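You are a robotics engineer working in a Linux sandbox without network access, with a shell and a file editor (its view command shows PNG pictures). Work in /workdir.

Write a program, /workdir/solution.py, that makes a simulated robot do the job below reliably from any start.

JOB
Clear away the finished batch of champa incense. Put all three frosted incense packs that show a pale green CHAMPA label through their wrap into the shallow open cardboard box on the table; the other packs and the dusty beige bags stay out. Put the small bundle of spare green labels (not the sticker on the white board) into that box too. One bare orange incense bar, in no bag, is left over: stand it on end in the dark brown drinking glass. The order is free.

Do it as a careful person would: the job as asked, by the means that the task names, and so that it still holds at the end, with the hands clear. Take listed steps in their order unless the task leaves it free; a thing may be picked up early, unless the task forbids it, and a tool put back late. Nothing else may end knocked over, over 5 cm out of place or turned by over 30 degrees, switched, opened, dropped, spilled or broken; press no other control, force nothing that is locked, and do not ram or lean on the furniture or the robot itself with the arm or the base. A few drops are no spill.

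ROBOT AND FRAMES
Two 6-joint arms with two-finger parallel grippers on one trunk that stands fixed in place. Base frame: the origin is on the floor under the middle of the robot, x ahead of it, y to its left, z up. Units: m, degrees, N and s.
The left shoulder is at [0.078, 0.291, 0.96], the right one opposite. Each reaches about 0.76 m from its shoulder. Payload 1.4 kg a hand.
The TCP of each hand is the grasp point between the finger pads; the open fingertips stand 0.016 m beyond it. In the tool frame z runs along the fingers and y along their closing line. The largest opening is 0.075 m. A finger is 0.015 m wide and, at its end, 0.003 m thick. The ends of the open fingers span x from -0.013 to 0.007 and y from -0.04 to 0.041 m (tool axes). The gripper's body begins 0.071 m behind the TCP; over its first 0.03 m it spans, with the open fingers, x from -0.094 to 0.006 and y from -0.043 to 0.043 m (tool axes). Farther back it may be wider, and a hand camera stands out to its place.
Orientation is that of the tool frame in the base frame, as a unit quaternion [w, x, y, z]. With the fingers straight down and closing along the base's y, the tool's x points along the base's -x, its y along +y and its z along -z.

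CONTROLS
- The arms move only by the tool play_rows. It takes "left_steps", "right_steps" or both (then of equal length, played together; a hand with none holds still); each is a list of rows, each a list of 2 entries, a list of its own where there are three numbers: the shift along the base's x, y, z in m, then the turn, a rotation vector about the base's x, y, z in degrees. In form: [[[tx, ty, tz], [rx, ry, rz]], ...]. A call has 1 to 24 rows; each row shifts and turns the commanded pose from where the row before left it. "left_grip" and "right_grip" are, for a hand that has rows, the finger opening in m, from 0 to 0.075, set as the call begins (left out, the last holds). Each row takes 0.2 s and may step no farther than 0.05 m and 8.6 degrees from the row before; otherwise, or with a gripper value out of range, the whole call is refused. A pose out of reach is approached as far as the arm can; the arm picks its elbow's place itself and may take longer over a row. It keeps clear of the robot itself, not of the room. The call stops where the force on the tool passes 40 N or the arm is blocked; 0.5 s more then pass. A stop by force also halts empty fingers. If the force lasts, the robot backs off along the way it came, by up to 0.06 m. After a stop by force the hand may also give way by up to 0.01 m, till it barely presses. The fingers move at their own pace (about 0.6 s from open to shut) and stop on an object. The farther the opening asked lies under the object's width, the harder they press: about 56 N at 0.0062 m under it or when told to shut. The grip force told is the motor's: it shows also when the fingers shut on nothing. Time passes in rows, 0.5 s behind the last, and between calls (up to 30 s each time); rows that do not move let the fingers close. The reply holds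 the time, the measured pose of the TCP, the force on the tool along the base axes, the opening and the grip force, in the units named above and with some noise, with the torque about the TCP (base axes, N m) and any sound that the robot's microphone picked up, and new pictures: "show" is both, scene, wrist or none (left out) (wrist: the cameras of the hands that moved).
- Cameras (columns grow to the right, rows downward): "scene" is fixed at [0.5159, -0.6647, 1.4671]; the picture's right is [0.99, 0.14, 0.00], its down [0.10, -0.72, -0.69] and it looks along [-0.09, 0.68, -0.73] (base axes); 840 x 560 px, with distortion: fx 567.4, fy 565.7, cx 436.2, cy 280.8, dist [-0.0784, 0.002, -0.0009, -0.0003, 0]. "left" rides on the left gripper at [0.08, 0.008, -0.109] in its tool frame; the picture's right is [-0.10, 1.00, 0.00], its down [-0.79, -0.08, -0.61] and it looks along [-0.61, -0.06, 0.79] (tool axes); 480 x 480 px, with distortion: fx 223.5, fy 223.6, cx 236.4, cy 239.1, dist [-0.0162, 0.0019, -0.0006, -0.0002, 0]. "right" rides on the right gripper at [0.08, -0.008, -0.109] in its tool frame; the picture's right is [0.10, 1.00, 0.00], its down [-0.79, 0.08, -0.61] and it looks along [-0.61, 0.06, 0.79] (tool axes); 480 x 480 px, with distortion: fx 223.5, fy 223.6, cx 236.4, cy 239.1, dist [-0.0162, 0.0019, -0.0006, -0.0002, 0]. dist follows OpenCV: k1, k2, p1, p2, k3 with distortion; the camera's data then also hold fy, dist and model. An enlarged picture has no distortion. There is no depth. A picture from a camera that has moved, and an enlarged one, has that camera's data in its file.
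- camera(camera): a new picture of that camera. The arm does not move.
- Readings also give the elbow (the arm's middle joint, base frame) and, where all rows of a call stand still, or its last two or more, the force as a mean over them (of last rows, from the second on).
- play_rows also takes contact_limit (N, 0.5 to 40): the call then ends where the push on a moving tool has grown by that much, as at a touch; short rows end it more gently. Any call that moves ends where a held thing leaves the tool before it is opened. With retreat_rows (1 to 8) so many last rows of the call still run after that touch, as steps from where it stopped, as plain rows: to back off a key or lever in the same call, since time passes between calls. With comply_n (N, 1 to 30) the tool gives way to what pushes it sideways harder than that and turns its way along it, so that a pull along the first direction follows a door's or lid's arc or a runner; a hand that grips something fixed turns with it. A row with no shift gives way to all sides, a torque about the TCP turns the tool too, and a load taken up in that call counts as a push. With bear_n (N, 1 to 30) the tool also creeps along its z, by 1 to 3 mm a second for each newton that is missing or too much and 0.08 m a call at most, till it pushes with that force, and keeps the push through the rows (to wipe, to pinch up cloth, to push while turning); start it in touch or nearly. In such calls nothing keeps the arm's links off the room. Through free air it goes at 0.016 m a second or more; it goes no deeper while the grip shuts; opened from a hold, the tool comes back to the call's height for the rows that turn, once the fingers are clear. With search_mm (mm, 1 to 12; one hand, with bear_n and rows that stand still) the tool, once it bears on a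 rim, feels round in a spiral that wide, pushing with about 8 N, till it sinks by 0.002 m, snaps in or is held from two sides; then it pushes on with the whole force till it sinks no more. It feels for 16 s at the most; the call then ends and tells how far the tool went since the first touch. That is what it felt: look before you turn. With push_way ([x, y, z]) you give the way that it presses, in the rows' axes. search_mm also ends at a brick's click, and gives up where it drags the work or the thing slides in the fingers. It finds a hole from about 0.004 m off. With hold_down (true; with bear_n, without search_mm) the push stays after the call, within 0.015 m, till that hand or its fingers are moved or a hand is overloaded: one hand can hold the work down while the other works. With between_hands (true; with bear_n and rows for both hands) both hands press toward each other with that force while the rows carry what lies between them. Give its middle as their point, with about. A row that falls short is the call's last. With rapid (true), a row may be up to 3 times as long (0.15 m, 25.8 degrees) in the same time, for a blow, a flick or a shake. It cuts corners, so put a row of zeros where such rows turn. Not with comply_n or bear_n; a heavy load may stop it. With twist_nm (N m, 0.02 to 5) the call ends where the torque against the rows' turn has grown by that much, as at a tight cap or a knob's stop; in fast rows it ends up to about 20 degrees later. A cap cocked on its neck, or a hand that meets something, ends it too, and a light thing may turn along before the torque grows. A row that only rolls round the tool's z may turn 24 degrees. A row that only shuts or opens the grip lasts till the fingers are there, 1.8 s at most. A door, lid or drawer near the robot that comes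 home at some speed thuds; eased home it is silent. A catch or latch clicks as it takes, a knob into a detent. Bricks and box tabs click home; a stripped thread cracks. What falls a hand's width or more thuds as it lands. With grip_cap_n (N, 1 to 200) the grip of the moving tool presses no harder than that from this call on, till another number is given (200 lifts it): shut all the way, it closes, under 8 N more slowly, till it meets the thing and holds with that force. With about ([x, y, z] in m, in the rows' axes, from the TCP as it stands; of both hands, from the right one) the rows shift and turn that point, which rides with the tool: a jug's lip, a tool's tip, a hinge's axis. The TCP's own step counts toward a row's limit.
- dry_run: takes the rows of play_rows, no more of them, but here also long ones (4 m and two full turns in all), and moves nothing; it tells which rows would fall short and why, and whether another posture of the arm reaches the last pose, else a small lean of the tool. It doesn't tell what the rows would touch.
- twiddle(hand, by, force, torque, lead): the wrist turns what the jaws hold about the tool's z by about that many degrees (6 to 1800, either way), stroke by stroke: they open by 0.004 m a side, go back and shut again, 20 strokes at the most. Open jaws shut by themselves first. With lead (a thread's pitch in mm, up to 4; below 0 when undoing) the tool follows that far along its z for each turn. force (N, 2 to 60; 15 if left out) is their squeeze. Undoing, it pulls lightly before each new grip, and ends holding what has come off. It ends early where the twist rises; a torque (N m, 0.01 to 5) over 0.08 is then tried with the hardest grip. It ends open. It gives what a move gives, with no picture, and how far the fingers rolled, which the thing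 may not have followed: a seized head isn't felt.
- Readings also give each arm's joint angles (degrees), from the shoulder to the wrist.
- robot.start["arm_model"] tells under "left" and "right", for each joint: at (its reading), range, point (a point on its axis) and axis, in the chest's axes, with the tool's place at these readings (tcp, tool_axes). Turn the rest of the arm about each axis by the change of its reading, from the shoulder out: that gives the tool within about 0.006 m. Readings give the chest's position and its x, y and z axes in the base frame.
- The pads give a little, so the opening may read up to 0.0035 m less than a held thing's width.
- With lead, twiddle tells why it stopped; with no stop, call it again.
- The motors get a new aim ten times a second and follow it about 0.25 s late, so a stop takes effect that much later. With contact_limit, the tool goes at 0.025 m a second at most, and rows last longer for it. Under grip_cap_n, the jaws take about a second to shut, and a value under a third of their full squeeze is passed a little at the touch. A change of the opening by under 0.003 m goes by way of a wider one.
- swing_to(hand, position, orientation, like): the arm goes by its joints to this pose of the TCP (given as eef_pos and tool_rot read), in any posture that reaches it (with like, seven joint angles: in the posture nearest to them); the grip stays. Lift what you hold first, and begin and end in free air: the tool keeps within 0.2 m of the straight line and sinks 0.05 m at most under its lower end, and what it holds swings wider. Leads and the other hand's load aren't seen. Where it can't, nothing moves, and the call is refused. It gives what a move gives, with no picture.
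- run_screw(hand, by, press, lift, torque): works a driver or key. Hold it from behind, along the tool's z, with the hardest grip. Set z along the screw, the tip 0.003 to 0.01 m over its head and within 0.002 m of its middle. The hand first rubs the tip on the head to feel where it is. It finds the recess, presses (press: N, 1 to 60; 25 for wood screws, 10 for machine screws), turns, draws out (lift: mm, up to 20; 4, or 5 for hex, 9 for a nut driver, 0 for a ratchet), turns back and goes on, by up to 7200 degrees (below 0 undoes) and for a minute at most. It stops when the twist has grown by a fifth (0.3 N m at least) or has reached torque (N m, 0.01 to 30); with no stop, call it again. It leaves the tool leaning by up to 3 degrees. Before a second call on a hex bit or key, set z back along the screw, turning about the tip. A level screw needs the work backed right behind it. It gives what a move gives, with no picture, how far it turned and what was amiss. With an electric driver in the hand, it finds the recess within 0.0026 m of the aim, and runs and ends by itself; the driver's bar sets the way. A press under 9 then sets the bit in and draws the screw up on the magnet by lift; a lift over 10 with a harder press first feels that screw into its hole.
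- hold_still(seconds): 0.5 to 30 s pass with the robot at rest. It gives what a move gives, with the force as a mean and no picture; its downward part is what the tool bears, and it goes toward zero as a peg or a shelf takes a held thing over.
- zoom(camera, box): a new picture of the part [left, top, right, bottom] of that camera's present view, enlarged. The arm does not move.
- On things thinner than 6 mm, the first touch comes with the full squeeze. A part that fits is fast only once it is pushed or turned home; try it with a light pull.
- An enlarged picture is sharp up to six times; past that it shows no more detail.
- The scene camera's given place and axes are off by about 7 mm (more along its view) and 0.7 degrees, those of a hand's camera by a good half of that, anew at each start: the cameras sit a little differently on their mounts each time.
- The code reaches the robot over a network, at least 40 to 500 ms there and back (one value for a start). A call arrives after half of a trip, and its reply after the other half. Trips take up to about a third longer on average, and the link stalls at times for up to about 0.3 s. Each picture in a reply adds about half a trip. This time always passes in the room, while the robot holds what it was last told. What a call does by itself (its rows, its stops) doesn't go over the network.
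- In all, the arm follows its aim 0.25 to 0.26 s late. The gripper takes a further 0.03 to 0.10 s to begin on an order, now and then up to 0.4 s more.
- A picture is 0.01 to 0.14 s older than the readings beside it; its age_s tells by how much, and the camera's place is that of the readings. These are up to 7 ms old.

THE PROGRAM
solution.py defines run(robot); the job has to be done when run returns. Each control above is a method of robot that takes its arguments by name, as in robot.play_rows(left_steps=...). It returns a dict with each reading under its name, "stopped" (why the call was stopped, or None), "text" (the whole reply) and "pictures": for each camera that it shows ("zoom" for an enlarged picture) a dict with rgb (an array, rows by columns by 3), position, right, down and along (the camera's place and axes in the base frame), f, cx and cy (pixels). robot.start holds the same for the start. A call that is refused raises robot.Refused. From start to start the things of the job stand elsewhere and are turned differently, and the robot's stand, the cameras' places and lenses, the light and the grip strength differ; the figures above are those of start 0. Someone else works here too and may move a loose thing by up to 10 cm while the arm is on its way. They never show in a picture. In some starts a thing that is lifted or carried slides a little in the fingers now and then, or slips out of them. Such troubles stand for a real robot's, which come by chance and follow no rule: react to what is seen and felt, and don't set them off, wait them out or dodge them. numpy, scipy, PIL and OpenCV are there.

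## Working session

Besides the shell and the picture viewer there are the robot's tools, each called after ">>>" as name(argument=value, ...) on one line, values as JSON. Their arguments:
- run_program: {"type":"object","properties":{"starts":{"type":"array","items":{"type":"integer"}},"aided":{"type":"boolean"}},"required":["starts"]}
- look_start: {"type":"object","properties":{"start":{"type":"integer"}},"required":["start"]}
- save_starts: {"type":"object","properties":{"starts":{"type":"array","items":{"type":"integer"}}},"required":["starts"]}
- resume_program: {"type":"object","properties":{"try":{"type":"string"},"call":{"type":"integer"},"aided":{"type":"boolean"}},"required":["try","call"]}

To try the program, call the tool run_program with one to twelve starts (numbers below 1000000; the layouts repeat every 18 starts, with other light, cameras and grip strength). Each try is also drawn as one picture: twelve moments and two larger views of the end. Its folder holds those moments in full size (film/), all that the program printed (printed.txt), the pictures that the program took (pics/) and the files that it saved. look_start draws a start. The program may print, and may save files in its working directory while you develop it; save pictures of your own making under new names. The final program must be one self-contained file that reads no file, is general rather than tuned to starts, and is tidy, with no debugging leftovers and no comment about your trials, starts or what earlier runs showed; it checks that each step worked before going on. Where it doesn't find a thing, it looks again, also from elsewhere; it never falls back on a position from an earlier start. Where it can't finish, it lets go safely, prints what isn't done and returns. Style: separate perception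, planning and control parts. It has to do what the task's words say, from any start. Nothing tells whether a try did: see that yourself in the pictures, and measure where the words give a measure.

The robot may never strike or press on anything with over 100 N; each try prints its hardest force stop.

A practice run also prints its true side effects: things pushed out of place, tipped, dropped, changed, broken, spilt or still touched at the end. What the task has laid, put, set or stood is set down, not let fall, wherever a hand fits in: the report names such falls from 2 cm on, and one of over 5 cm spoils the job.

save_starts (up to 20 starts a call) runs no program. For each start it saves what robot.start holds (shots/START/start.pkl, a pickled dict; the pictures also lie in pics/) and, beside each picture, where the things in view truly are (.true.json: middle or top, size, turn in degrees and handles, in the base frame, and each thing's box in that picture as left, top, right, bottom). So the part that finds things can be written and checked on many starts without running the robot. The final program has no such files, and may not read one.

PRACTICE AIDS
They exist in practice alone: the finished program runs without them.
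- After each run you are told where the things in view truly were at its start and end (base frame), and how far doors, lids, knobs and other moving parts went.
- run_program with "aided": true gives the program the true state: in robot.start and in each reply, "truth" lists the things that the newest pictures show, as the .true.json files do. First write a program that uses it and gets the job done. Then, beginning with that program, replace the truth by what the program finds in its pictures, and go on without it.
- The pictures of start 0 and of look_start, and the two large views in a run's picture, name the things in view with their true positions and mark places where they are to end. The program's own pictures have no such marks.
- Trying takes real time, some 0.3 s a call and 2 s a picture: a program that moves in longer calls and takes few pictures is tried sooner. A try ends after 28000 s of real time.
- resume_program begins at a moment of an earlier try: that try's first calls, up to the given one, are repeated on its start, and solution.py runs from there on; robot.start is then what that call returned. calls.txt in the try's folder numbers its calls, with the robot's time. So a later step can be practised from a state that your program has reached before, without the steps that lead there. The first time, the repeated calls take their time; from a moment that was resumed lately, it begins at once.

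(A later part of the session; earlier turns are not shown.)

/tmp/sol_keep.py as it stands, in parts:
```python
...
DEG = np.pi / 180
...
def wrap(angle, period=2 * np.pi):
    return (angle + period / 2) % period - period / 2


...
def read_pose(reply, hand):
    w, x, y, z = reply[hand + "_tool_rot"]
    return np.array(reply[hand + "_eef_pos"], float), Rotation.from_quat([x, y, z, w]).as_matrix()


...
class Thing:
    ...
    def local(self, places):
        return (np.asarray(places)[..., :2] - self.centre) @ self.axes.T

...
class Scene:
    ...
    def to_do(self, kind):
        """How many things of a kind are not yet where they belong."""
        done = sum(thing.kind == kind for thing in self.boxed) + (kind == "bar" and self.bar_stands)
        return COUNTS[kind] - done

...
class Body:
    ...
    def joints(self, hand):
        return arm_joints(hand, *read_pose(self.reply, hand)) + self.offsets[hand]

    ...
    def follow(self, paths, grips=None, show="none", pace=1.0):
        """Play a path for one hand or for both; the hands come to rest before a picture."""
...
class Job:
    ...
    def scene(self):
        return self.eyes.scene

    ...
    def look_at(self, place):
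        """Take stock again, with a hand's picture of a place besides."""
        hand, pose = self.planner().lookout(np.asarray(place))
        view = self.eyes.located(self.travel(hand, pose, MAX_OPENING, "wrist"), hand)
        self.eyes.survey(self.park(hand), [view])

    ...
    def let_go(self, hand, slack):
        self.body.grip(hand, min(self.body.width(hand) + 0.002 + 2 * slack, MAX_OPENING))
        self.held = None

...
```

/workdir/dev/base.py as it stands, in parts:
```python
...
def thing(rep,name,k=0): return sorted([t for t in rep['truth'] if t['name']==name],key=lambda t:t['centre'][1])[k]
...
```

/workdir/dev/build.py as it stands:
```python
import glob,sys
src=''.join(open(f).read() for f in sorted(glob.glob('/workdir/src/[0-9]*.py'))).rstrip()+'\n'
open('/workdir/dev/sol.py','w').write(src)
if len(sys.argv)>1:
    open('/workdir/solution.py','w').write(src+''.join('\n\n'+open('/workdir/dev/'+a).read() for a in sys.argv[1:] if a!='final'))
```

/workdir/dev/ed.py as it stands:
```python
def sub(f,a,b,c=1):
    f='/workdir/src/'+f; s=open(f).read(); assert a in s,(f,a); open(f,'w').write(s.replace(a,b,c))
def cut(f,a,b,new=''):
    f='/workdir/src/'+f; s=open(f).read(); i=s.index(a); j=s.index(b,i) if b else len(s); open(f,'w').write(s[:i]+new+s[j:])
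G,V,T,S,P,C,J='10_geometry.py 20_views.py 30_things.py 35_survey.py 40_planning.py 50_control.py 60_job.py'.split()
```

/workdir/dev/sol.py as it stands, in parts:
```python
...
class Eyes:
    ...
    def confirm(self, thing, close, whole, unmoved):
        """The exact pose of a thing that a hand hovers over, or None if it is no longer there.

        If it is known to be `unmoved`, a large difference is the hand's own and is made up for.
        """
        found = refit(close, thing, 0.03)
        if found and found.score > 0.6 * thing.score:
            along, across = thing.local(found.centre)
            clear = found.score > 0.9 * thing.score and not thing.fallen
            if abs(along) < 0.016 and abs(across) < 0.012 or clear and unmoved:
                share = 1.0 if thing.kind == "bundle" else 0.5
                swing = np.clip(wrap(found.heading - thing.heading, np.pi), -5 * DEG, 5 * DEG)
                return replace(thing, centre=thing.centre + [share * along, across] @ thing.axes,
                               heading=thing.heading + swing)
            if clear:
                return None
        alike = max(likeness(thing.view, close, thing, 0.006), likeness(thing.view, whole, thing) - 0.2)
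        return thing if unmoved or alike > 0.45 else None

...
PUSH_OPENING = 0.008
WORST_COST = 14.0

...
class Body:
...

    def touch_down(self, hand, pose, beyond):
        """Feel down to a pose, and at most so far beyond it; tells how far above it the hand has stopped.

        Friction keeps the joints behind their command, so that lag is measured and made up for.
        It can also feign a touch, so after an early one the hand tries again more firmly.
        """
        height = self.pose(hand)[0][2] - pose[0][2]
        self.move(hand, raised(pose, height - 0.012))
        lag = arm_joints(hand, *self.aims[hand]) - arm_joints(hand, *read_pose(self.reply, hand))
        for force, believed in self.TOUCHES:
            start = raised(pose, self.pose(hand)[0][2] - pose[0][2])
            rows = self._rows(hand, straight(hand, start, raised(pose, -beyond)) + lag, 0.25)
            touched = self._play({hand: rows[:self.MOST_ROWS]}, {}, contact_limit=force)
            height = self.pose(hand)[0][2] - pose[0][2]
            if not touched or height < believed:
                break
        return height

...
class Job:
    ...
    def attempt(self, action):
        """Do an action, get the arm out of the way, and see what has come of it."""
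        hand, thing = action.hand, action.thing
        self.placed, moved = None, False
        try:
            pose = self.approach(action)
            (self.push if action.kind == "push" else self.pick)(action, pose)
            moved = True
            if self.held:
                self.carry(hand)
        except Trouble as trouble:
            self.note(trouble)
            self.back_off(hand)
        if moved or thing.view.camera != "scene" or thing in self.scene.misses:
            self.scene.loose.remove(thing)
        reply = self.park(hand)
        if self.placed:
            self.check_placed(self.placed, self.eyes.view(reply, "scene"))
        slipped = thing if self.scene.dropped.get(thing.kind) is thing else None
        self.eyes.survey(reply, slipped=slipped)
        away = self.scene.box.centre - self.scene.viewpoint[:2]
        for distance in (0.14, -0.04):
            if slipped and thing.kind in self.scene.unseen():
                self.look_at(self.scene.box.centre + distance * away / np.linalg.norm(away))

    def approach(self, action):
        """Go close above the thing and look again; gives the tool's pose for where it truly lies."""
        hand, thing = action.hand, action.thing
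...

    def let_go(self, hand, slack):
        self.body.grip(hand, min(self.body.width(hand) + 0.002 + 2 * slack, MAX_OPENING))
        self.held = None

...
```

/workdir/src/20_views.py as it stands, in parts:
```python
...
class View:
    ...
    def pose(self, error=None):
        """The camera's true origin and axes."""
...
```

```bash
cd /workdir/dev; cat > e60.py <<'EOF'
from ed import *
sub(C,'''    def touch_down(self''','''    def relax(self, hand):
        """Take the command back to where the hand is, so that it presses no more."""
        if np.linalg.norm(self.aims[hand][0] - read_pose(self.reply, hand)[0]) > 0.005:
            self.follow({hand: np.array([self.joints(hand)] * 2)})

    def touch_down(self''')
sub(J,'''    def let_go(self, hand, slack):
''','''    def let_go(self, hand, slack):
        self.body.relax(hand)
''')
sub(P,'WORST_COST = 14.0','WORST_COST = 20.0')
sub(S,'''                share = 1.0 if thing.kind == "bundle" else 0.5
                swing = np.clip(wrap(found.heading - thing.heading, np.pi), -5 * DEG, 5 * DEG)
                return replace(thing, centre=thing.centre + [share * along, across] @ thing.axes,
                               heading=thing.heading + swing)
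''','''                origin = close.pose()[0]
                slant = np.maximum((thing.local(origin) / (origin[2] - thing.top)) ** 2, 1)
                shift = np.array([along if thing.kind == "bundle" else along / 2, across]) / slant
                swing = np.clip(wrap(found.heading - thing.heading, np.pi), -5 * DEG, 5 * DEG)
                return replace(thing, centre=thing.centre + shift @ thing.axes, heading=thing.heading + swing)
''')
sub(S,'''        If it is known to be `unmoved`, a large difference is the hand's own and is made up for.
''','''        If it is known to be `unmoved`, a large difference is the hand's own and is made up for.
        The flatter the hand's camera looks along a way, the less it is trusted that way.
''')
sub(J,'''                self.look_at(self.scene.box.centre + distance * away / np.linalg.norm(away))
''','''                self.look_at(self.scene.box.centre + distance * away / np.linalg.norm(away))
        if slipped and self.scene.to_do(thing.kind) < to_do:
            print(f"The {thing.kind} has slipped into its place; it was not set down.")
''')
sub(J,'''        self.placed, moved = None, False
''','''        self.placed, moved, to_do = None, False, self.scene.to_do(thing.kind)
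''')
EOF
python e60.py; cat ../src/20_views.py
```

```text
# ======================================================================================
# Perception: pictures, their resampling onto level planes, and the cameras' true places
# ======================================================================================

class Grid:
    """A raster over a level rectangle; rows run along its heading, columns to the left of it."""

    def __init__(self, centre, size, step, heading=0.0):
        self.step, self.heading = step, heading
        self.shape = tuple(int(round(s / step)) | 1 for s in size)
        self.centre = np.array(centre[:2], float)
        self.axes = np.array([unit(heading), unit(heading + np.pi / 2)])
        self.middle = (np.array(self.shape) - 1) / 2

    @classmethod
    def over(cls, area, step):
        x0, x1, y0, y1 = area
        return cls(((x0 + x1) / 2, (y0 + y1) / 2), (x1 - x0, y1 - y0), step)

    def place(self, cells):
        return self.centre + (np.asarray(cells) - self.middle) * self.step @ self.axes

    def cell(self, places):
        return (np.asarray(places)[..., :2] - self.centre) @ self.axes.T / self.step + self.middle

    def places(self):
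        return self.place(np.moveaxis(np.indices(self.shape), 0, -1))


class View:
    """One picture, the pose that it was taken from, and which of its pixels the robot hides.

    `error` tells how far the camera truly lies from where it is read.  For the scene camera it is
    a rotation vector and a shift; for a hand's camera it is an offset of each joint of its arm.
    """

    def __init__(self, picture, camera, error, reply):
        self.camera, self.error = camera, error
        self.focal = np.array([picture["f"], picture.get("fy", picture["f"])], float)
        self.middle = np.array([picture["cx"], picture["cy"]], float)
        self.distortion = list(picture.get("dist", [0, 0, 0, 0, 0]))
        self.read_origin = np.array(picture["position"], float)
        self.read_axes = np.array([picture["right"], picture["down"], picture["along"]], float).T
        if camera in HANDS:
            self.tool = read_pose(reply, camera)
            self.joints = arm_joints(camera, *self.tool)
        rgb = np.asarray(picture["rgb"], np.uint8)
        self.pixels = np.dstack([rgb, np.full(rgb.shape[:2], 255, np.uint8)])
        self._hide_robot(reply)

    def pose(self, error=None):
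        """The camera's true origin and axes."""
        error = self.error if error is None else error
        if self.camera not in HANDS:
            return self.read_origin + error[3:], turn(error[:3]) @ self.read_axes
        position, axes = arm_pose(self.camera, self.joints + error)
        rotation = axes @ self.tool[1].T
        return position + rotation @ (self.read_origin - self.tool[0]), rotation @ self.read_axes

    def project(self, points, error=None):
        origin, axes = self.pose(error)
        local = (np.asarray(points) - origin) @ axes
        depth = np.maximum(local[..., 2], 1e-4)
        x, y = local[..., 0] / depth, local[..., 1] / depth
        k1, k2, p1, p2, _ = self.distortion
        r2 = np.minimum(x * x + y * y, 3.0)
        gain = 1 + k1 * r2 + k2 * r2 * r2
        x, y = (x * gain + 2 * p1 * np.clip(x * y, -3, 3) + p2 * (r2 + 2 * np.minimum(x * x, 3)),
                y * gain + 2 * p2 * np.clip(x * y, -3, 3) + p1 * (r2 + 2 * np.minimum(y * y, 3)))
        return np.clip(np.stack([x, y], -1) * self.focal + self.middle, -9999, 9999)

    def sample(self, points, blur=0.0):
        """Colours at an array of points (two leading axes), and whether each is truly seen."""
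        pixels = cv2.GaussianBlur(self.pixels, (0, 0), blur) if blur > 0.4 else self.pixels
        taken = cv2.remap(pixels, self.project(points).astype(np.float32), None, cv2.INTER_LINEAR)
        return taken[..., :3].astype(np.float32), taken[..., 3] > 240

    def ortho(self, grid, z):
        """The picture as it would look from straight above if all lay at height z."""
        return self.sample(at_height(grid.places(), z), 0.4 * grid.step / self.pixel_size(grid.centre))

    def painted(self, values):
        """The same view with a grey picture of values from 0 to 1 in place of its own."""
        other = copy.copy(self)
        other.pixels = np.dstack([np.clip(255 * values, 0, 255).astype(np.uint8)] * 3 + [self.pixels[..., 3]])
        return other

    def pixel_size(self, place):
        origin, axes = self.pose()
        return max((at_height(place, TABLE_Z) - origin) @ axes[:, 2], 0.15) / self.focal[0]

    def hide(self, points, margin=2, error=None):
        """Mark the outline of these points as hidden."""
        self.pixels[self.covered(points, margin, error), 3] = 0

    def covered(self, points, margin, error=None):
        """The pixels within the outline of these points."""
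        mask = np.zeros(self.pixels.shape[:2], np.uint8)
        hull = cv2.convexHull(self.project(np.reshape(points, (-1, 3)), error).astype(np.int32))
        cv2.fillConvexPoly(mask, hull, 1)
        return cv2.polylines(mask, [hull], True, 1, 2 * margin) > 0

    def _hide_robot(self, reply):
        origin, axes = self.pose()
        circle = unit(np.arange(12) * np.pi / 6)
        for hand in HANDS:
            if hand == self.camera:
                position, tool = self.tool
                for side in (-1, 1):
                    rings = position + finger_rings(reply[hand + "_grip_width"], side) @ tool.T
                    for k in range(len(rings) - 1):
                        self.hide(rings[k:k + 2], int(0.045 * self.focal[0]), np.zeros(6))
                plate = np.array(list(itertools.product((-0.094, 0.01), (-0.06, 0.06), (-0.07, -0.1))))
                self.hide(position + plate @ tool.T, 8, np.zeros(6))
                continue
            for *centre, radius in arm_spheres(reply, hand):
                ray = centre - origin
                if ray @ axes[:, 2] > 1.2 * radius:
                    across = np.linalg.svd(ray[None])[2][1:]
                    self.hide(centre + 1.05 * radius * circle @ across)


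def blur_seen(values, seen, sigma):
    """A Gaussian mean over the seen cells alone."""
    weight = cv2.GaussianBlur(seen.astype(np.float32), (0, 0), sigma) + 1e-4
    if values.ndim == 3:
        seen, weight = seen[..., None], weight[..., None]
    return cv2.GaussianBlur((values * seen).astype(np.float32), (0, 0), sigma) / weight


def log_colour(rgb):
    return np.log(np.asarray(rgb, np.float32) + 6)


def texture(view, grid, z, bare):
    """Fine pattern of brightness and of red against green; if `bare`, of the dark table alone."""
    rgb, seen = view.ortho(grid, z)
    logs = log_colour(rgb)
    planes = np.dstack([logs.mean(2), 3 * (logs[..., 0] - logs[..., 1])])
    if bare and seen.any():
        light = planes[..., 0]
        steep = np.hypot(*np.gradient(light)) / grid.step > 60
        things = (light > np.percentile(light[seen], 25) + 0.7) | steep
        seen &= ~ndimage.binary_dilation(things & seen, iterations=2)
    fine = blur_seen(planes, seen, 0.002 / grid.step) - blur_seen(planes, seen, 0.010 / grid.step)
    contrast = np.sqrt(blur_seen(fine * fine, seen, 0.008 / grid.step) + 0.03 ** 2)
    return (fine / contrast * seen[..., None]).astype(np.float32), seen


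class Registration:
    """Finds the cameras' true poses by matching hand pictures of the table with scene pictures."""

    THINGS_Z = TABLE_Z + 0.009
    SCENE_SPREAD = np.array([0.6 * DEG] * 3 + [0.007] * 3)
    ARM_SPREAD = np.array([1.2, 2.5, 2.5, 3.5, 2.0, 3.5]) * DEG
    POSTURE_SPREAD = np.array([0.3, 0.35, 0.4, 0.8, 0.6, 0.5]) * DEG
    TOOL_SPREAD = 0.009
    # From coarse to fine: the raster's step, a patch's size, how far it is sought, a match's doubt.
    LEVELS = ((0.004, 0.09, 0.1, 0.008), (0.003, 0.07, 0.03, 0.004),
              (0.002, 0.05, 0.012, 0.002), (0.002, 0.05, 0.008, 0.0012))

    def __init__(self):
        self.errors = {camera: np.zeros(6) for camera in CAMERAS}
        self.matches = {}                    # hand view -> (scene view, both views' rays, which are bare)

    def calibrate(self, scene, views):
        """Find the errors of all three cameras from a scene picture and hand pictures."""
        for *level, slack in self.LEVELS:
            for view in views:
                self._match_all(scene, view, *level)
            self._solve_all(scene, views, slack)

    def locate(self, scene, view):
        """Find the error of one hand picture against the scene camera; a sure one improves its arm's."""
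        usual, spread = self.errors[view.camera], 3 * self.POSTURE_SPREAD
        for *level, slack in self.LEVELS[1:2] + self.LEVELS[1:]:
            self._match_all(scene, view, *level)

            def residuals(scaled):
                return np.r_[scaled, self._strain(view, scene.error, usual + scaled * spread, slack)]

            view.error = usual + spread * least_squares(residuals, (view.error - usual) / spread, max_nfev=30).x
        support = self._support(view)
        if support < 10:
            view.error = usual
        elif support >= 25:
            self.errors[view.camera] = (usual + view.error) / 2
        return support

    def _match_all(self, scene, view, step, patch, reach):
        kinds = (False, True) if reach < 0.02 else (False,)
        found = [self._match(scene, view, step, patch, reach, bare) for bare in kinds]
        self.matches[view] = (scene, *(np.concatenate(part) for part in zip(*found)))

    def _match(self, scene, view, step, patch, reach, bare):
        grid, z = Grid(view.tool[0], (0.9, 1.0), step), TABLE_Z if bare else self.THINGS_Z
        (fixed, fixed_seen), (moving, moving_seen) = (texture(v, grid, z, bare) for v in (scene, view))
        half, search = int(patch / step / 2), int(reach / step)
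        origin = view.pose()[0]
        found = []
        for i, j in itertools.product(*(range(half + search, n - half - search, half) for n in grid.shape)):
            box = np.s_[i - half:i + half + 1, j - half:j + half + 1]
            oblique = np.linalg.norm(grid.place((i, j)) - origin[:2]) / (origin[2] - TABLE_Z)
            if oblique > 1.9 or min(moving_seen[box].mean(), fixed_seen[box].mean()) < 0.55:
                continue
            around = fixed[i - half - search:i + half + search + 1, j - half - search:j + half + search + 1]
            scores = cv2.matchTemplate(around, moving[box], cv2.TM_CCOEFF_NORMED)
            peak = np.unravel_index(scores.argmax(), scores.shape)
            if scores[peak] > 0.4 and all(0 < p < 2 * search for p in peak):
                found.append((i, j, *(refine_peak(scores, peak) - search)))
        found = np.array(found).reshape(-1, 4)
        if search * step > 0.05 and len(found):
            found = found[self._consensus(found, 0.012 / step)]
        places = grid.place(found[:, :2] + found[:, 2:]), grid.place(found[:, :2])
        rays = [(at_height(p, z) - v.pose()[0]) @ v.pose()[1] for p, v in zip(places, (scene, view))]
        return (*rays, np.full(len(found), bare))

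    @staticmethod
    def _consensus(found, tolerance):
        """The matches that agree with the best-supported smooth field of shifts."""
        random = np.random.default_rng(0)
        basis = np.c_[found[:, :2] - found[:, :2].mean(0), np.ones(len(found))]
        best = np.zeros(len(found), bool)
        for _ in range(600):
            some = random.integers(len(found), size=3)
            model = np.linalg.lstsq(basis[some], found[some, 2:], rcond=None)[0]
            agree = np.linalg.norm(basis @ model - found[:, 2:], axis=1) < tolerance
            if np.abs(model[:2]).max() < 0.3 and agree.sum() > best.sum():
                best = agree
        return best

    def _misses(self, view, scene_error, hand_error, slack):
        """How far the matched rays miss each other, allowing for the unknown height of things."""
        scene, *rays, bare = self.matches[view]
        z, doubt = np.where(bare, TABLE_Z, self.THINGS_Z)[:, None], np.where(bare, 0.0, 0.02)
        hits, leans = [], []
        for camera, error, ray in zip((scene, view), (scene_error, hand_error), rays):
            origin, axes = camera.pose(error)
            ray = ray @ axes.T
            leans.append(ray[:, :2] / np.minimum(ray[:, 2:], -1e-3))
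            hits.append(origin[:2] + leans[-1] * (z - origin[2]))
        miss, parallax = hits[0] - hits[1], leans[0] - leans[1]
        length = np.linalg.norm(parallax, axis=1) + 1e-6
        along = parallax / length[:, None]
        return np.c_[(miss * along).sum(1) / np.hypot(slack, doubt * length),
                     (miss[:, 0] * along[:, 1] - miss[:, 1] * along[:, 0]) / slack]

    def _strain(self, view, scene_error, hand_error, slack):
        """The misses, with the large ones of false matches toned down."""
        miss = self._misses(view, scene_error, hand_error, slack)
        size = np.linalg.norm(miss, axis=1, keepdims=True) + 1e-9
        return (0.5 * miss / size * np.sqrt(4 * np.log1p(size ** 2 / 4))).ravel()

    def _solve_all(self, scene, views, slack):
        spread = np.array([self.SCENE_SPREAD] + [self.ARM_SPREAD] * 2 + [self.POSTURE_SPREAD] * len(views))
        arms = [CAMERAS.index(view.camera) for view in views]

        def residuals(scaled):
            errors = scaled.reshape(-1, 6) * spread
            parts = [scaled]
            for view, error in zip(views, errors[arms] + errors[3:]):
                parts.append((arm_pose(view.camera, view.joints + error)[0] - view.tool[0]) / self.TOOL_SPREAD)
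                parts.append(self._strain(view, errors[0], error, slack))
            return np.concatenate(parts)

        start = np.array([self.errors[c] for c in CAMERAS] + [v.error - self.errors[v.camera] for v in views])
        errors = least_squares(residuals, (start / spread).ravel(), max_nfev=30).x.reshape(-1, 6) * spread
        self.errors.update(zip(CAMERAS, errors))
        for view, error in zip([scene, *views], [errors[0], *(errors[arms] + errors[3:])]):
            view.error = error

    def _support(self, view):
        """How many of a hand picture's matches fit the solution."""
        misses = self._misses(view, self.errors["scene"], view.error, 0.0015)
        return int((np.linalg.norm(misses, axis=1) < 1.5).sum())


def refine_peak(scores, peak):
    """The place of a maximum between the cells, from a parabola along each axis."""
    place = np.array(peak, float)
    for axis, step in enumerate(np.eye(scores.ndim, dtype=int)):
        if 0 < peak[axis] < scores.shape[axis] - 1:
            before, here, after = (scores[tuple(peak + k * step)] for k in (-1, 0, 1))
            place[axis] += (before - after) / (2 * min(before - 2 * here + after, -1e-9))
    return place
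```

```bash
cd /workdir; sed -n 80,569p src/30_things.py
```

```text
                              flags=cv2.INTER_LINEAR | cv2.WARP_INVERSE_MAP)

    def _span(self, low, high):
        count = int(round((high - low) / self.grid.step + 1e-6)) + 1
        return self.pad + int(round((low + high) / 2 / self.grid.step - (count - 1) / 2)), count


def colour_features(rgb, seen, step):
    """Brightness without glints, three hues, and the dark lines that seams and outlines make."""
    logs = log_colour(rgb)
    red, green, blue = np.moveaxis(logs, -1, 0)

    def disc(diameter):
        return cv2.getStructuringElement(cv2.MORPH_ELLIPSE, (max(3, int(diameter / step) | 1),) * 2)

    light = logs.mean(2)
    calm = cv2.morphologyEx(light, cv2.MORPH_OPEN, disc(0.005))
    seam = np.clip(cv2.dilate(np.where(seen, calm, 0), disc(0.007)) - light - 0.03, 0, 0.12) / 0.12
    ridge = cv2.morphologyEx(light, cv2.MORPH_TOPHAT, disc(0.012))
    rim = np.tanh(ridge / 0.15) * np.clip((red - blue) / 0.45, 0, 1)
    return {"light": light, "calm": calm, "green": green - red, "warm": red - blue,
            "yellow": green - blue, "orange": red + 1.5 * (red - blue), "seam": seam, "rim": rim}


def average(parts, default):
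    return np.mean([np.nan_to_num(part, nan=default) for part in parts], 0)


def pieces(half, count):
    limits = np.linspace(-half, half, count + 1)
    return list(zip(limits, limits[1:]))


def bar_score(strips, size):
    """An orange strip, set off from both sides all along and from beyond its ends."""
    half, core = size[0] / 2, (-0.005, 0.005)
    parts = []
    for along in pieces(half - 0.004, 4):
        beside = np.fmax(*(strips.mean("orange", along, (s * 0.011, s * 0.016)) for s in (-1, 1)))
        parts.append(np.tanh(strips.mean("orange", along, core) - beside))
    ends = [np.tanh(0.6 * (strips.mean("orange", (s * (half - 0.012), s * half), core)
                           - strips.mean("orange", (s * (half + 0.001), s * (half + 0.013)), core)))
            for s in (-1, 1)]
    hue = np.clip(np.minimum(strips.mean("warm", (-half, half), core) / 0.5,
                             strips.mean("yellow", (-half, half), core) / 0.25), 0, 1)
    return hue * (0.7 * average(parts, 0.4) + 0.3 * average(ends, 0.2))


def bundle_score(strips, size):
    """A patch that is greener and brighter than what lies on each of its four sides."""
    along, across = (-size[0] / 2, size[0] / 2), (-size[1] / 2, size[1] / 2)
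    sides = [((s * (along[1] + 0.001), s * (along[1] + 0.009)), across) for s in (-1, 1)]
    sides += [(along, (s * (across[1] + 0.001), s * (across[1] + 0.009))) for s in (-1, 1)]

    def tone(*where):
        return (2.0 * strips.mean("green", *where) + 0.25 * strips.mean("light", *where)
                - 0.3 * strips.mean("warm", *where))

    inside = tone(along, across)
    contrasts = np.array([np.nan_to_num(np.tanh(inside - tone(*side)), nan=0.2) for side in sides])
    return (0.4 * contrasts.mean(0) + 0.6 * contrasts.min(0)
            + np.clip(strips.mean("green", along, across), -0.3, 0.15))


def box_score(strips, size):
    """A thin light line of cardboard all round."""
    parts = []
    for axis, sign in itertools.product((0, 1), (-1, 1)):
        middle = size[axis] / 2 - 0.002
        for piece in pieces(size[1 - axis] / 2 - 0.01, 3):
            def line(offset):
                band = (sign * (middle + offset),) * 2
                return strips.mean("rim", *((band, piece) if axis == 0 else (piece, band)))

            parts.append(np.fmax(line(-0.001), line(0.001)) - np.fmin(line(-0.008), line(0.008)))
    return average(parts, 0.25)


def label_contrast(strips, size):
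    """How much greener a pack's greenest label-sized part is than the parts next to that."""
    across = (0.004 - size[1] / 2, size[1] / 2 - 0.004)
    best = np.full(strips.shape, -1, np.float32)
    for middle in np.arange(-0.048, 0.049, 0.008):
        label = np.fmin(*(strips.mean("green", (middle - 0.02, middle + 0.02), (0, a)) for a in across))
        rest = np.fmax(*(strips.mean("green", (middle + s * 0.028, middle + s * 0.044), across) for s in (-1, 1)))
        best = np.fmax(best, label - rest)
    return best


def wrap_score(strips, size):
    """A light, colourless strip with a seam or an outline along both sides and a step at its ends."""
    half, side = size[0] / 2, size[1] / 2
    core = (0.006 - side, side - 0.006)
    lines = [strips.mean("seam", along, (s * side,) * 2) for along in pieces(half - 0.01, 2) for s in (-1, 1)]
    ends = [np.tanh((strips.mean("calm", (s * (half - 0.012), s * (half - 0.001)), core)
                     - strips.mean("calm", (s * half, s * (half + 0.01)), core)) / 0.4) for s in (-1, 1)]
    rough = strips.mean("seam", (0.01 - half, half - 0.01), (0.004 - side, side - 0.004))
    tinted = np.clip(strips.mean("warm", (-half, half), core) - 0.25, 0, 1)
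    return 0.6 * average(lines, 0.3) + 0.4 * average(ends, 0.2) - 0.8 * rough - 2 * tinted


def pack_score(strips, size):
    return wrap_score(strips, size) + np.clip(label_contrast(strips, size) / 0.05, 0, 1) - 1


@dataclass(frozen=True)
class Model:
    """How a kind of thing is looked for."""
    score: callable
    level: float                             # the height above its foot at which its outline is true
    coarse_step: float
    coarse_turn: float
    least: float                             # the least score of one that is known to be there
    sure: float                              # the least score of one that is found anew
    widths: tuple = ()


MODELS = {"bar": Model(bar_score, 0.0055, 0.003, 4 * DEG, 0.45, 0.5),
          "bundle": Model(bundle_score, 0.007, 0.003, 15 * DEG, 0.3, 0.35),
          "box": Model(box_score, 0.07, 0.003, 2 * DEG, 0.4, 0.5),
          "pack": Model(pack_score, 0.009, 0.002, 3 * DEG, 0.3, 0.58, (0.034, 0.037, 0.04, 0.043))}


def scan(view, kind, centre, span, step, headings, widths, foot, keep=1):
    """The best poses of a thing whose middle lies within `span` (x, y) round `centre`."""
    model, (length, _, height) = MODELS[kind], SIZES[kind]
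    reach = length / 2 + 0.016
    source = Grid(centre, np.array(span) + 2 * np.hypot(reach, max(widths) / 2 + 0.016), step)
    rgb, seen = view.ortho(source, foot + model.level)
    features = colour_features(rgb, seen, step)
    found = []
    for heading in headings:
        turned = np.abs([unit(heading), unit(heading + np.pi / 2)]) @ span
        grid = Grid(centre, turned + 2 * (reach + 3 * step), step, heading)
        strips = Strips(features, seen, source, grid, reach)
        for width in widths:
            scores = np.nan_to_num(model.score(strips, (length, width)), nan=-1)
            peaks = np.argwhere((scores == cv2.dilate(scores, np.ones((7, 7)))) & (scores > 0.15))
            for peak in sorted(map(tuple, peaks), key=lambda p: -scores[p])[:2 * keep]:
                place = grid.place(refine_peak(scores, peak) + strips.pad)
                if (np.abs(place - centre) <= np.array(span) / 2).all():
                    found.append(Thing(kind, place, wrap(heading, np.pi), (length, width, height),
                                       float(scores[peak]), foot))
    return distinct(found)[:keep]


def overlap(thing, other):
    return (other.outside(thing.spine()) < 0.3 * thing.size[1]).mean() >= 0.3


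def distinct(things):
    """The best-scoring things that do not lie on one another, best first."""
    kept = []
    for thing in sorted(things, key=lambda t: -t.score):
        if not any(overlap(thing, other) for other in kept):
            kept.append(thing)
    return kept


def refit(view, thing, shift=0.012, swing=4 * DEG):
    """The thing's exact pose near where it is believed to be, or None if it is not there."""
    model = MODELS[thing.kind]
    fine_turn = model.coarse_turn / 4
    swing = max(swing, model.coarse_turn)
    step = 0.0015 if thing.kind == "box" else 0.001
    best = scan(view, thing.kind, thing.centre, (2 * shift, 2 * shift), step,
                thing.heading + np.arange(-swing, swing + 1e-6, fine_turn),
                model.widths or thing.size[1:2], thing.foot)
    return best[0] if best and best[0].score > model.least else None


def search(view, kind, area, keep):
    """Rough poses of the likeliest things of a kind anywhere in an area."""
    model, (x0, x1, y0, y1) = MODELS[kind], area
    return scan(view, kind, np.array([x0 + x1, y0 + y1]) / 2, (x1 - x0, y1 - y0), model.coarse_step,
                np.arange(0, np.pi, model.coarse_turn), SIZES[kind][1:2], TABLE_Z, keep)


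def ring_scores(view, kind, grid):
    """For each cell, how well the edges round it follow the rim of a round thing standing there."""
    diameter, _, height = SIZES[kind]
    rgb, seen = view.ortho(grid, TABLE_Z + height)
    logs = cv2.GaussianBlur(log_colour(rgb), (0, 0), 0.7)
    planes = np.dstack([logs.mean(2), 1.5 * (logs[..., 0] - logs[..., 2]), 1.5 * (logs[..., 1] - logs[..., 0])])
    slope = np.gradient(planes, grid.step, axis=0) + 1j * np.gradient(planes, grid.step, axis=1)
    seen = cv2.erode(seen.astype(np.uint8), np.ones((5, 5)))
    edges = seen * (slope ** 2).sum(2) / ((np.abs(slope) ** 2).sum(2) + 20.0 ** 2)
    span = np.arange(-int(diameter / grid.step), int(diameter / grid.step) + 1) * grid.step
    offsets = span[:, None] + 1j * span
    ring = np.clip((0.003 - np.abs(np.abs(offsets) - diameter / 2 + 0.0012)) / grid.step + 0.5, 0, 1)
    kernel = ring / ring.sum() * np.exp(2j * np.angle(offsets))

    def gathered(values, weights):
        return cv2.filter2D(values.astype(np.float32), -1, weights.astype(np.float32), borderType=cv2.BORDER_CONSTANT)

    fit = gathered(edges.real, kernel.real) + gathered(edges.imag, kernel.imag)
    return fit / np.maximum(gathered(seen, np.abs(kernel)), 0.7)


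def wall_score(view, glass):
    """How well straight edges run down both sides of a rim, as they do on a glass but not on a bowl."""
    sight = glass.centre - view.pose()[0][:2]
    across = np.array([-sight[1], sight[0]]) / np.linalg.norm(sight)
    shares = np.linspace(0.05, 0.55, 30)[:, None]
    radii = glass.size[0] / 2 - 0.0055 * (1 - shares) + np.linspace(-0.007, 0.007, 15)
    edges = []
    for side in (-1, 1):
        places = glass.centre + side * radii[..., None] * across
        rgb, seen = view.sample(at_height(places, TABLE_Z + glass.size[2] * shares))
        steps = log_colour(rgb[:, 3:]) - log_colour(rgb[:, :-3])
        steps = np.dstack([steps.mean(2), 2 * (steps[..., 0] - steps[..., 2])])
        steps *= seen[:, 3:, None] / np.sqrt((steps ** 2).sum(2, keepdims=True) + 0.08 ** 2)
        edges.append(np.linalg.norm(steps.mean(0), axis=1).max())
    return float(min(edges))


def find_rings(view, kind, area, least):
    """Rims at the height and of the size of a kind of round thing, best first."""
    grid = Grid.over(np.array(area) + [-0.05, 0.05, -0.05, 0.05], 0.0015)
    scores = ring_scores(view, kind, grid)
    peaks = np.argwhere((scores == cv2.dilate(scores, np.ones((61, 61)))) & (scores > least))
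    rings = [Thing(kind, grid.place(refine_peak(scores, peak)), 0.0, SIZES[kind], float(scores[peak]))
             for peak in map(tuple, peaks)]
    return sorted((ring for ring in rings if within(ring.centre, area)), key=lambda ring: -ring.score)


def rim_contrast(view, ring):
    """How much lighter a rim is than what shows inside it."""
    places = ring.centre + np.array([0.005, 0.01, 0.015, 0.02, 0.036])[:, None, None] * unit(np.arange(60) * np.pi / 30)
    light = log_colour(view.sample(at_height(places, TABLE_Z + ring.size[2]))[0]).mean(2)
    return float(np.median(light[-1]) - np.median(light[:-1]))


def find_glass(view, area):
    """The best rim that has tall straight walls under it and is not filled with something light."""
    rings = [ring for ring in find_rings(view, "glass", area, 0.5) if wall_score(view, ring) > 0.72]
    return max(rings, default=None,
               key=lambda ring: ring.score + wall_score(view, ring) + min(rim_contrast(view, ring), 0))


def within(place, area):
    return area[0] <= place[0] <= area[1] and area[2] <= place[1] <= area[3]


def around(place, reach):
    return place[0] - reach, place[0] + reach, place[1] - reach, place[1] + reach


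def find_box(view, area):
    """The box, sought round the largest light patch of cardboard colour."""
    grid = Grid.over(area, 0.005)
    rgb, seen = view.ortho(grid, TABLE_Z + SIZES["box"][2])
    logs = log_colour(rgb)
    cardboard = seen * (logs[..., 0] - logs[..., 2] > 0.5) * rgb[..., 0]
    middle = cv2.GaussianBlur(cardboard, (0, 0), 0.07 / grid.step, borderType=cv2.BORDER_CONSTANT)
    rough = search(view, "box", around(grid.place(np.unravel_index(middle.argmax(), grid.shape)), 0.11), 1)
    box = refit(view, rough[0]) if rough else None
    return box if box and box.score > MODELS["box"].sure else None


def likeness(first, second, thing, reach=0.0):
    """How alike a thing's place looks in two views, up to a small shift; -1 if too little is seen."""
    grid = Grid(thing.centre, np.array(thing.size[:2]) + 0.024 + 2 * reach, 0.0015, thing.heading)
    planes, sight = [], []
    for view in (first, second):
        rgb, seen = view.ortho(grid, thing.foot + 0.7 * thing.size[2])
        red, green, blue = np.moveaxis(cv2.morphologyEx(log_colour(rgb), cv2.MORPH_OPEN, np.ones((3, 3))), -1, 0)
        looks = np.dstack([(red + green + blue) / 3, red - blue, 2 * (green - red)])
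        planes.append(blur_seen(looks, seen, 1.0) - blur_seen(looks, seen, 0.012 / grid.step))
        sight.append(seen)
    pad = int(reach / grid.step)
    rows, columns = np.array(grid.shape) - 2 * pad
    fixed, best = np.s_[pad:pad + rows, pad:pad + columns], -1.0
    for i, j in itertools.product(range(2 * pad + 1), repeat=2):
        both = sight[0][fixed] & sight[1][i:i + rows, j:j + columns]
        if both.mean() > 0.2:
            a, b = planes[0][fixed][both], planes[1][i:i + rows, j:j + columns][both]
            best = max(best, float((a * b).sum() / np.sqrt((a * a).sum() * (b * b).sum() + 1e-9)))
    return best


def bar_contrast(view, feet, tops, shares):
    """How well an orange bar from each foot to its top stands out, along these shares of it."""
    origin = view.pose()[0]
    across = np.cross(tops - feet, feet - origin)
    across /= np.linalg.norm(across, axis=1, keepdims=True)
    spine = feet[:, None] + shares[:, None] * (tops - feet)[:, None]
    offsets = np.array([-0.0135, -0.004, 0.0, 0.004, 0.0135])
    points = spine[:, :, None] + offsets[:, None] * across[:, None, None]
    rgb, _ = view.sample(points.reshape(len(feet), -1, 3), 0.001 / view.pixel_size(feet[0]))
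    logs = log_colour(rgb).reshape(len(feet), len(shares), len(offsets), 3)
    looks = np.stack([logs[..., 0], 2 * (logs[..., 0] - logs[..., 2])], -1)
    core = looks[:, :, 1:4]
    own = np.median(core[:, shares > 0], axis=(1, 2))[:, None, None]
    unlike = np.tanh(np.linalg.norm(looks - own, axis=-1) / 0.35)
    sides = unlike[:, shares > 0][..., [0, 4]].mean((1, 2)) - 1.5 * unlike[:, shares > 0, 1:4].mean((1, 2))
    end = unlike[:, shares < 0, 1:4].mean((1, 2)) if (shares < 0).any() else sides
    return np.clip(own[:, 0, 0, 1] / 1.2, 0, 1) * (0.6 * sides + 0.4 * end)


def find_bar_foot(view, foot, top):
    """How far across the line of sight a hanging bar's foot lies from where it is expected."""
    across = np.linalg.svd((foot - view.pose()[0])[None])[2][1:]
    steps = np.arange(-0.036, 0.037, 0.0015)
    shifts = np.array(list(itertools.product(steps, steps))) @ across
    shares = np.r_[np.linspace(-0.11, -0.06, 4), np.linspace(0.03, 0.15, 6), np.linspace(0.2, 0.6, 8)]
    scores = bar_contrast(view, foot + shifts, top + 0.7 * shifts, shares)
    scores -= 0.05 * (np.linalg.norm(shifts, axis=1) / 0.03) ** 2
    return shifts[scores.argmax()], float(scores.max())


def bar_in_glass(view, glass):
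    """How well a bar that stands or leans in the glass shows round the height of the rim."""
    places = np.array(list(itertools.product(np.arange(-0.036, 0.037, 0.003), repeat=2)))
    places = places[np.linalg.norm(places, axis=1) < 0.036]
    feet = np.vstack([at_height(glass.centre - share * places, GLASS_FLOOR) for share in (-0.5, 0, 0.5)])
    ways = np.tile(at_height(glass.centre + places, TABLE_Z + glass.size[2]), (3, 1)) - feet
    tops = feet + SIZES["bar"][0] * ways / np.linalg.norm(ways, axis=1, keepdims=True)
    return float(bar_contrast(view, feet, tops, np.linspace(0.72, 0.97, 10)).max())


def screened(points, viewpoint, holders):
    """Whether the wall of one of these open, upright things stands between each point and a viewpoint."""
    behind = np.zeros(points.shape[:-1], bool)
    for holder in holders:
        below = (holder.top - points[..., 2:]) / (viewpoint[2] - points[..., 2:])
        along = np.array([holder.outside(points + share * below * (viewpoint - points)) for share in (0, 0.3, 0.7, 1)])
        behind |= (below[..., 0] > 0) & (along.min(0) < 0.002) & (along.max(0) > -0.008)
    return behind


def covers_box_floor(view, box, thing):
    """The share of a thing's expected outline, as far as the walls show it, that is not cardboard."""
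    grid = Grid(thing.centre, np.array(thing.size[:2]) + 0.02, 0.002, thing.heading)
    rgb, seen = view.ortho(grid, thing.top)
    seen &= ~screened(at_height(grid.places(), thing.top), view.pose()[0], [box])
    logs = log_colour(rgb[seen])
    return float(np.mean(logs[:, 0] - logs[:, 2] < 0.45)) if seen.mean() > 0.2 else None


def pack_freshness(view, pack):
    """Green of a pack's label less the beige of its wrap: high for CHAMPA, low for the dusty bags."""
    grid = Grid(pack.centre, (pack.size[0] - 0.03, 0.02), 0.002, pack.heading)
    rgb, seen = view.ortho(grid, pack.top)
    if seen.mean() < 0.5:
        return -1.0
    red, green, blue = log_colour(rgb[seen]).T
    return float(np.percentile(green - red, 88) - np.median(red - blue))


def find_table_edge(views):
    """The x of the table's near edge: the long line across that all views agree on."""
    grid = Grid.over((0.15, 0.44, -0.45, 0.45), 0.002)
    lines = 0
    for view in views:
        rgb, seen = view.ortho(grid, TABLE_Z)
        logs = cv2.blur(log_colour(rgb), (9, 1))
        planes = np.dstack([logs.mean(2), 4 * (logs[..., 1] - logs[..., 0])])
        steps = np.tanh(np.linalg.norm(planes[4:] - planes[:-4], axis=2) / 0.25) * (seen[4:] & seen[:-4])
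        steps -= ndimage.median_filter(steps, (15, 1))
        rows, columns = np.indices(steps.shape)
        slanted = [ndimage.map_coordinates(steps, [rows + slope * (columns - grid.middle[1]), columns], order=1)
                   for slope in np.linspace(-0.03, 0.03, 13)]
        lines = lines + np.mean(slanted, 2).max(0)
    edges = grid.place(np.c_[np.arange(len(lines)) + 2, np.zeros(len(lines))])[:, 0]
    return float(edges[np.argmax(lines * (edges > STAND_EDGE + 0.025))])


def block_points(thing, margin=0.0):
    """The corners of a block, or points round the top and foot of a round thing."""
    half = np.array(thing.size[:2]) / 2 + margin
    outline = half * (unit(np.arange(16) * np.pi / 8) if thing.kind in ROUND else CORNERS)
    position, axes = thing.frame
    return position + np.vstack([at_height(outline, 0.0), at_height(outline, thing.size[2])]) @ axes.T


def arrivals(before, after, taken):
    """The later of two scene views, light where a thing has come to lie that was taken from its place."""
    earlier, later = (cv2.GaussianBlur(log_colour(view.pixels[..., 0 if taken.kind == "bar" else 2]), (0, 0), 0.8)
                      for view in (before, after))
    gain = later - earlier - np.median(later - earlier)
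    values = (gain + np.where(after.covered(block_points(taken), 1), 0.55, -0.06)) / 0.3
    return after.painted(ndimage.grey_opening(values, 5) * (before.pixels[..., 3] > 0))


def paleness(view):
    """A view that is light where something is pale, which neither the table nor cardboard is."""
    blue = log_colour(view.pixels[..., 2])
    return view.painted(1 + (blue - np.percentile(blue[view.pixels[..., 3] > 0], 99)) / 1.2)


def resting(poses, length, ground):
    """The height of the middle and the tilt with which a rod settles at each pose (x, y, heading)."""
    along, tilts = np.linspace(-0.5, 0.5, int(length / 0.004)) * length, np.arange(-48, 49, 2) * DEG
    heights = ground(poses[:, None, :2] + along[:, None] * unit(poses[:, None, 2])).astype(np.float32)
    rises = np.where(np.abs(along) <= length / 2 * np.cos(tilts)[:, None], np.outer(np.tan(tilts), along), np.inf)
    middles = np.array([(heights - rise).max(1) for rise in rises.astype(np.float32)])
    return middles.min(0).astype(float).round(4), tilts[middles.argmin(0)]


def outline_scores(view, size, poses, ground, holders, reach):
    """How much lighter a view is just inside the outline of a block at each pose than just outside."""
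    foot, tilt = resting(poses, size[0], ground)
    middle, origin = at_height(poses, foot + size[2] / 2), view.pose()[0]
    axes = np.stack([at_height(np.cos(tilt)[:, None] * unit(poses[:, 2]), np.sin(tilt)),
                     at_height(unit(poses[:, 2] + np.pi / 2), 0.0)], 1)
    sight = (origin - middle)[:, None]
    slant = np.abs(dot(axes, sight)) / np.maximum(dot(np.cross(axes[:, :1], axes[:, 1:]), sight), 0.1)
    half = (np.array(size[:2]) + size[2] * slant)[:, None] / 2
    rim = np.array([(a, s) for a in np.linspace(-0.8, 0.8, 7) for s in (-1, 1)]
                   + [(s, a) for a in (-0.4, 0, 0.4) for s in (-1, 1)])
    outward = np.trunc(rim)
    points = middle[:, None] + np.concatenate([rim * half - outward * np.minimum(reach, half),
                                               rim * half + outward * reach], 1) @ axes
    grey, seen = view.sample(points)
    (inner, outer), seen = np.split(grey[..., 0] / 255, 2, 1), seen & ~screened(points, origin, holders)
    inner_seen, outer_seen = np.split(seen, 2, 1)
    return (inner_seen * (inner - np.where(outer_seen, outer, 0.5))).mean(1), foot, tilt


def find_fallen(view, thing, ground, holders, wanted):
    """The likeliest pose of a thing that shows light in a view, at one of the `wanted` places, however it lies."""
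    random, grid = np.random.default_rng(0), Grid.over(WORK_AREA, 0.004)
    grey, seen = view.ortho(grid, TABLE_Z + 0.015)
    places = grid.places()[ndimage.binary_opening(seen & (grey[..., 0] > 150)) & wanted(grid.places())]
    if not len(places):
        return None
    poses = np.c_[random.choice(places, 9000) + random.normal(0, 0.012, (9000, 2)), random.uniform(0, np.pi, 9000)]
    for spread in (0.012, 0.008, 0.005, 0.003, 0.002, 0.001):
        scores, foot, tilt = outline_scores(view, thing.size, poses, ground, holders, max(spread, 0.003))
        order = np.argsort(-scores * wanted(poses[:, :2]))
        k = order[0]
        best = replace(thing, centre=poses[k, :2], heading=poses[k, 2], score=float(scores[k]), foot=float(foot[k]),
                       tilt=tilt[k])
        poses = np.repeat(poses[order[:30]], 50, 0)
        poses += random.normal(0, spread, poses.shape) * [1, 1, 2 / thing.size[0]] * random.random((len(poses), 1))
    return best


class Clutter:
    """Where unnamed things lie on the table.

    The table is dark and the things on it are light, but so is its sheen.  Sheen moves with the
    viewpoint, so a place is bare if any view shows it dark, and stays so while it looks the same.
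    """

    def __init__(self, edge):
        self.grid = Grid.over(WORK_AREA, 0.002)
        self.on_table = self.grid.places()[..., 0] > edge
        self.taken = self.on_table.copy()
        self.last_light = np.full(self.grid.shape, np.nan)
        self.named = np.zeros(self.grid.shape, bool)

    def taken_at(self, places):
        return ndimage.map_coordinates(self.taken, np.moveaxis(self.grid.cell(places), -1, 0), order=0)

    def update(self, scene_view, other_views, things):
        light, dark, seen = self._look(scene_view, things)
        change = light - self.last_light
        change -= np.nanmedian(change[seen & self.on_table]) if np.isfinite(change[seen]).any() else 0
        arrived = ndimage.binary_opening(seen & ~dark & (change > 0.3), iterations=2)
        named = np.any([t.outside(self.grid.places()) < 0.007 for t in things] + [~self.on_table], 0)
        stayed = seen & (np.abs(change) < 0.12)
        self.taken = (self.taken | arrived | self.named & stayed) & ~dark & ~named
        self.last_light, self.named = np.where(seen, light, self.last_light), named
        self.clear(other_views, things)

    def clear(self, views, things):
        for view in views:
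            self.taken &= ~self._look(view, things)[1]
        self.taken = ndimage.binary_opening(self.taken, iterations=2)

    def _look(self, view, things):
        rgb, seen = view.ortho(self.grid, TABLE_Z + 0.007)
        origin = view.pose()[0]
        for thing in things:
            if thing.size[2] > 0.03:
                points = block_points(thing, 0.004)
                stretch = (origin[2] - TABLE_Z) / np.maximum(origin[2] - points[:, 2:], 0.02)
                shadow = self.grid.cell(origin + (points - origin) * stretch)[:, ::-1].astype(np.int32)
                seen &= cv2.fillConvexPoly(np.ones(seen.shape, np.uint8), cv2.convexHull(shadow), 0) > 0
        logs = log_colour(rgb)
        light = logs.mean(2)
        if (seen & self.on_table).sum() < 1000:
            return light, np.zeros_like(seen), np.zeros_like(seen)
        low, high = np.percentile(light[seen & self.on_table], (20, 97))
        tinted = logs[..., 0] - logs[..., 2] > 0.55
        return light, seen & (light < low + np.where(tinted, 0.25, 0.6) * (high - low)), seen
```

```bash
cd /workdir/dev; python build.py log.py && (timeout 550 python fake.py 22 45 | tail -5; grep -c . /tmp/trace.txt; grep -n "Traceback\|Error" /tmp/trace.txt | head; tail -5 /tmp/trace.txt | cut -c1-200); python -m pyflakes sol.py 2>&1 | head; awk 'length>120' sol.py | wc -l; cat fake.py
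```

```text
93
   #57 left rows 12 wall 0/77 t 3.8 p [490. 206. 834.] F [ 0. -1. -3.] w 0.008  
locate n 165 shift [ 0. -0. -0.] own [0.0, 0.2, -0.3, 0.2, -0.0, 0.0]
find_holders box [ 359. -152.] 86 s0.78 glass [546. -64.] 0 s0.68
   #58 left rows 3 wall 0/78 t 3.8 p [490. 207. 794.] F [ 0. -1. -3.] w 0.008  
confirm pack [387. 203.] -6 s0.77 | wrist: pack [388. 203.] -6 s0.65 like 0.65 0.99
python3.13: No module named pyflakes
0
# dry test of the logic on recorded survey pictures (no physics)
import sys,pickle,glob,os,numpy as np
from scipy.spatial.transform import Rotation as Rot
os.chdir('/tmp'); sys.path.insert(0,'/workdir'); import solution as S
L=pickle.load(open(glob.glob(f'/workdir/runs/00[67]_start{sys.argv[1]}/log.pkl')[0],'rb'))
class R:
    Refused=KeyError; start=L[0][1]; n=0
    def __init__(s): s.p={h:S.read_pose(s.start,h) for h in S.HANDS}; s.w={h:0.075 for h in S.HANDS}
    def play_rows(s,show='none',**k):
        s.n+=1; r=dict(L[min(s.n,2)][1]); r['pictures']={**L[1][1]['pictures'],**L[2][1]['pictures']}
        if s.n>int(sys.argv[2]): raise SystemExit
        for h in S.HANDS:
            for t,v in k.get(h+'_steps',[]):
                assert np.linalg.norm(t)<=0.05 and np.linalg.norm(v)<=8.6,(t,v); s.p[h]=(s.p[h][0]+t,S.turn(np.radians(v))@s.p[h][1])
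            if h+'_grip' in k: s.w[h]=k[h+'_grip'] or (0.013 if s.n<11 else 0.035)
            if s.n>2: r[h+'_eef_pos']=s.p[h][0].tolist(); r[h+'_tool_rot']=np.roll(Rot.from_matrix(s.p[h][1]).as_quat(),1).tolist(); r[h+'_grip_width']=s.w[h]
        return r
    def zoom(s,camera,box): return {'pictures':{'zoom':L[2][1]['pictures']['scene']}}
S.Job.FIRST_LOOKS=S.Job.FIRST_LOOKS[:1]; S.run(R())
```

```bash
cd /workdir/dev; python build.py final; python - <<'EOF'
import ast,re,collections
src=open('/workdir/solution.py').read(); t=ast.parse(src)
words=collections.Counter(re.findall(r'[A-Za-z_][A-Za-z_0-9]*',src))
names=set()
for n in ast.walk(t):
    if isinstance(n,(ast.FunctionDef,ast.ClassDef)): names.add(n.name)
    if isinstance(n,ast.Name) and isinstance(n.ctx,ast.Store): names.add(n.id)
    if isinstance(n,ast.Attribute) and isinstance(n.ctx,ast.Store): names.add(n.attr)
    if isinstance(n,ast.alias): names.add(n.asname or n.name)
    if isinstance(n,ast.arg): names.add(n.arg)
print('used once:',sorted(n for n in names if words[n]<2))
# unused locals / args
for f in ast.walk(t):
    if isinstance(f,ast.FunctionDef):
        st={n.id for n in ast.walk(f) if isinstance(n,ast.Name) and isinstance(n.ctx,ast.Store)}|{a.arg for a in f.args.args}
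        ld={n.id for n in ast.walk(f) if isinstance(n,ast.Name) and isinstance(n.ctx,ast.Load)}
        u=st-ld-{'_','self','cls'}
        if u: print(f.name,u)
print(len(src.splitlines()), [w for w in ('open(','pickle','truth','start 0','debug') if w in src])
EOF
cp /workdir/solution.py /workdir/dev/final_a.py
```

```text
used once: ['CLUTTER', 'FLAT', 'GLASS', 'TABLE']
2099 []
```

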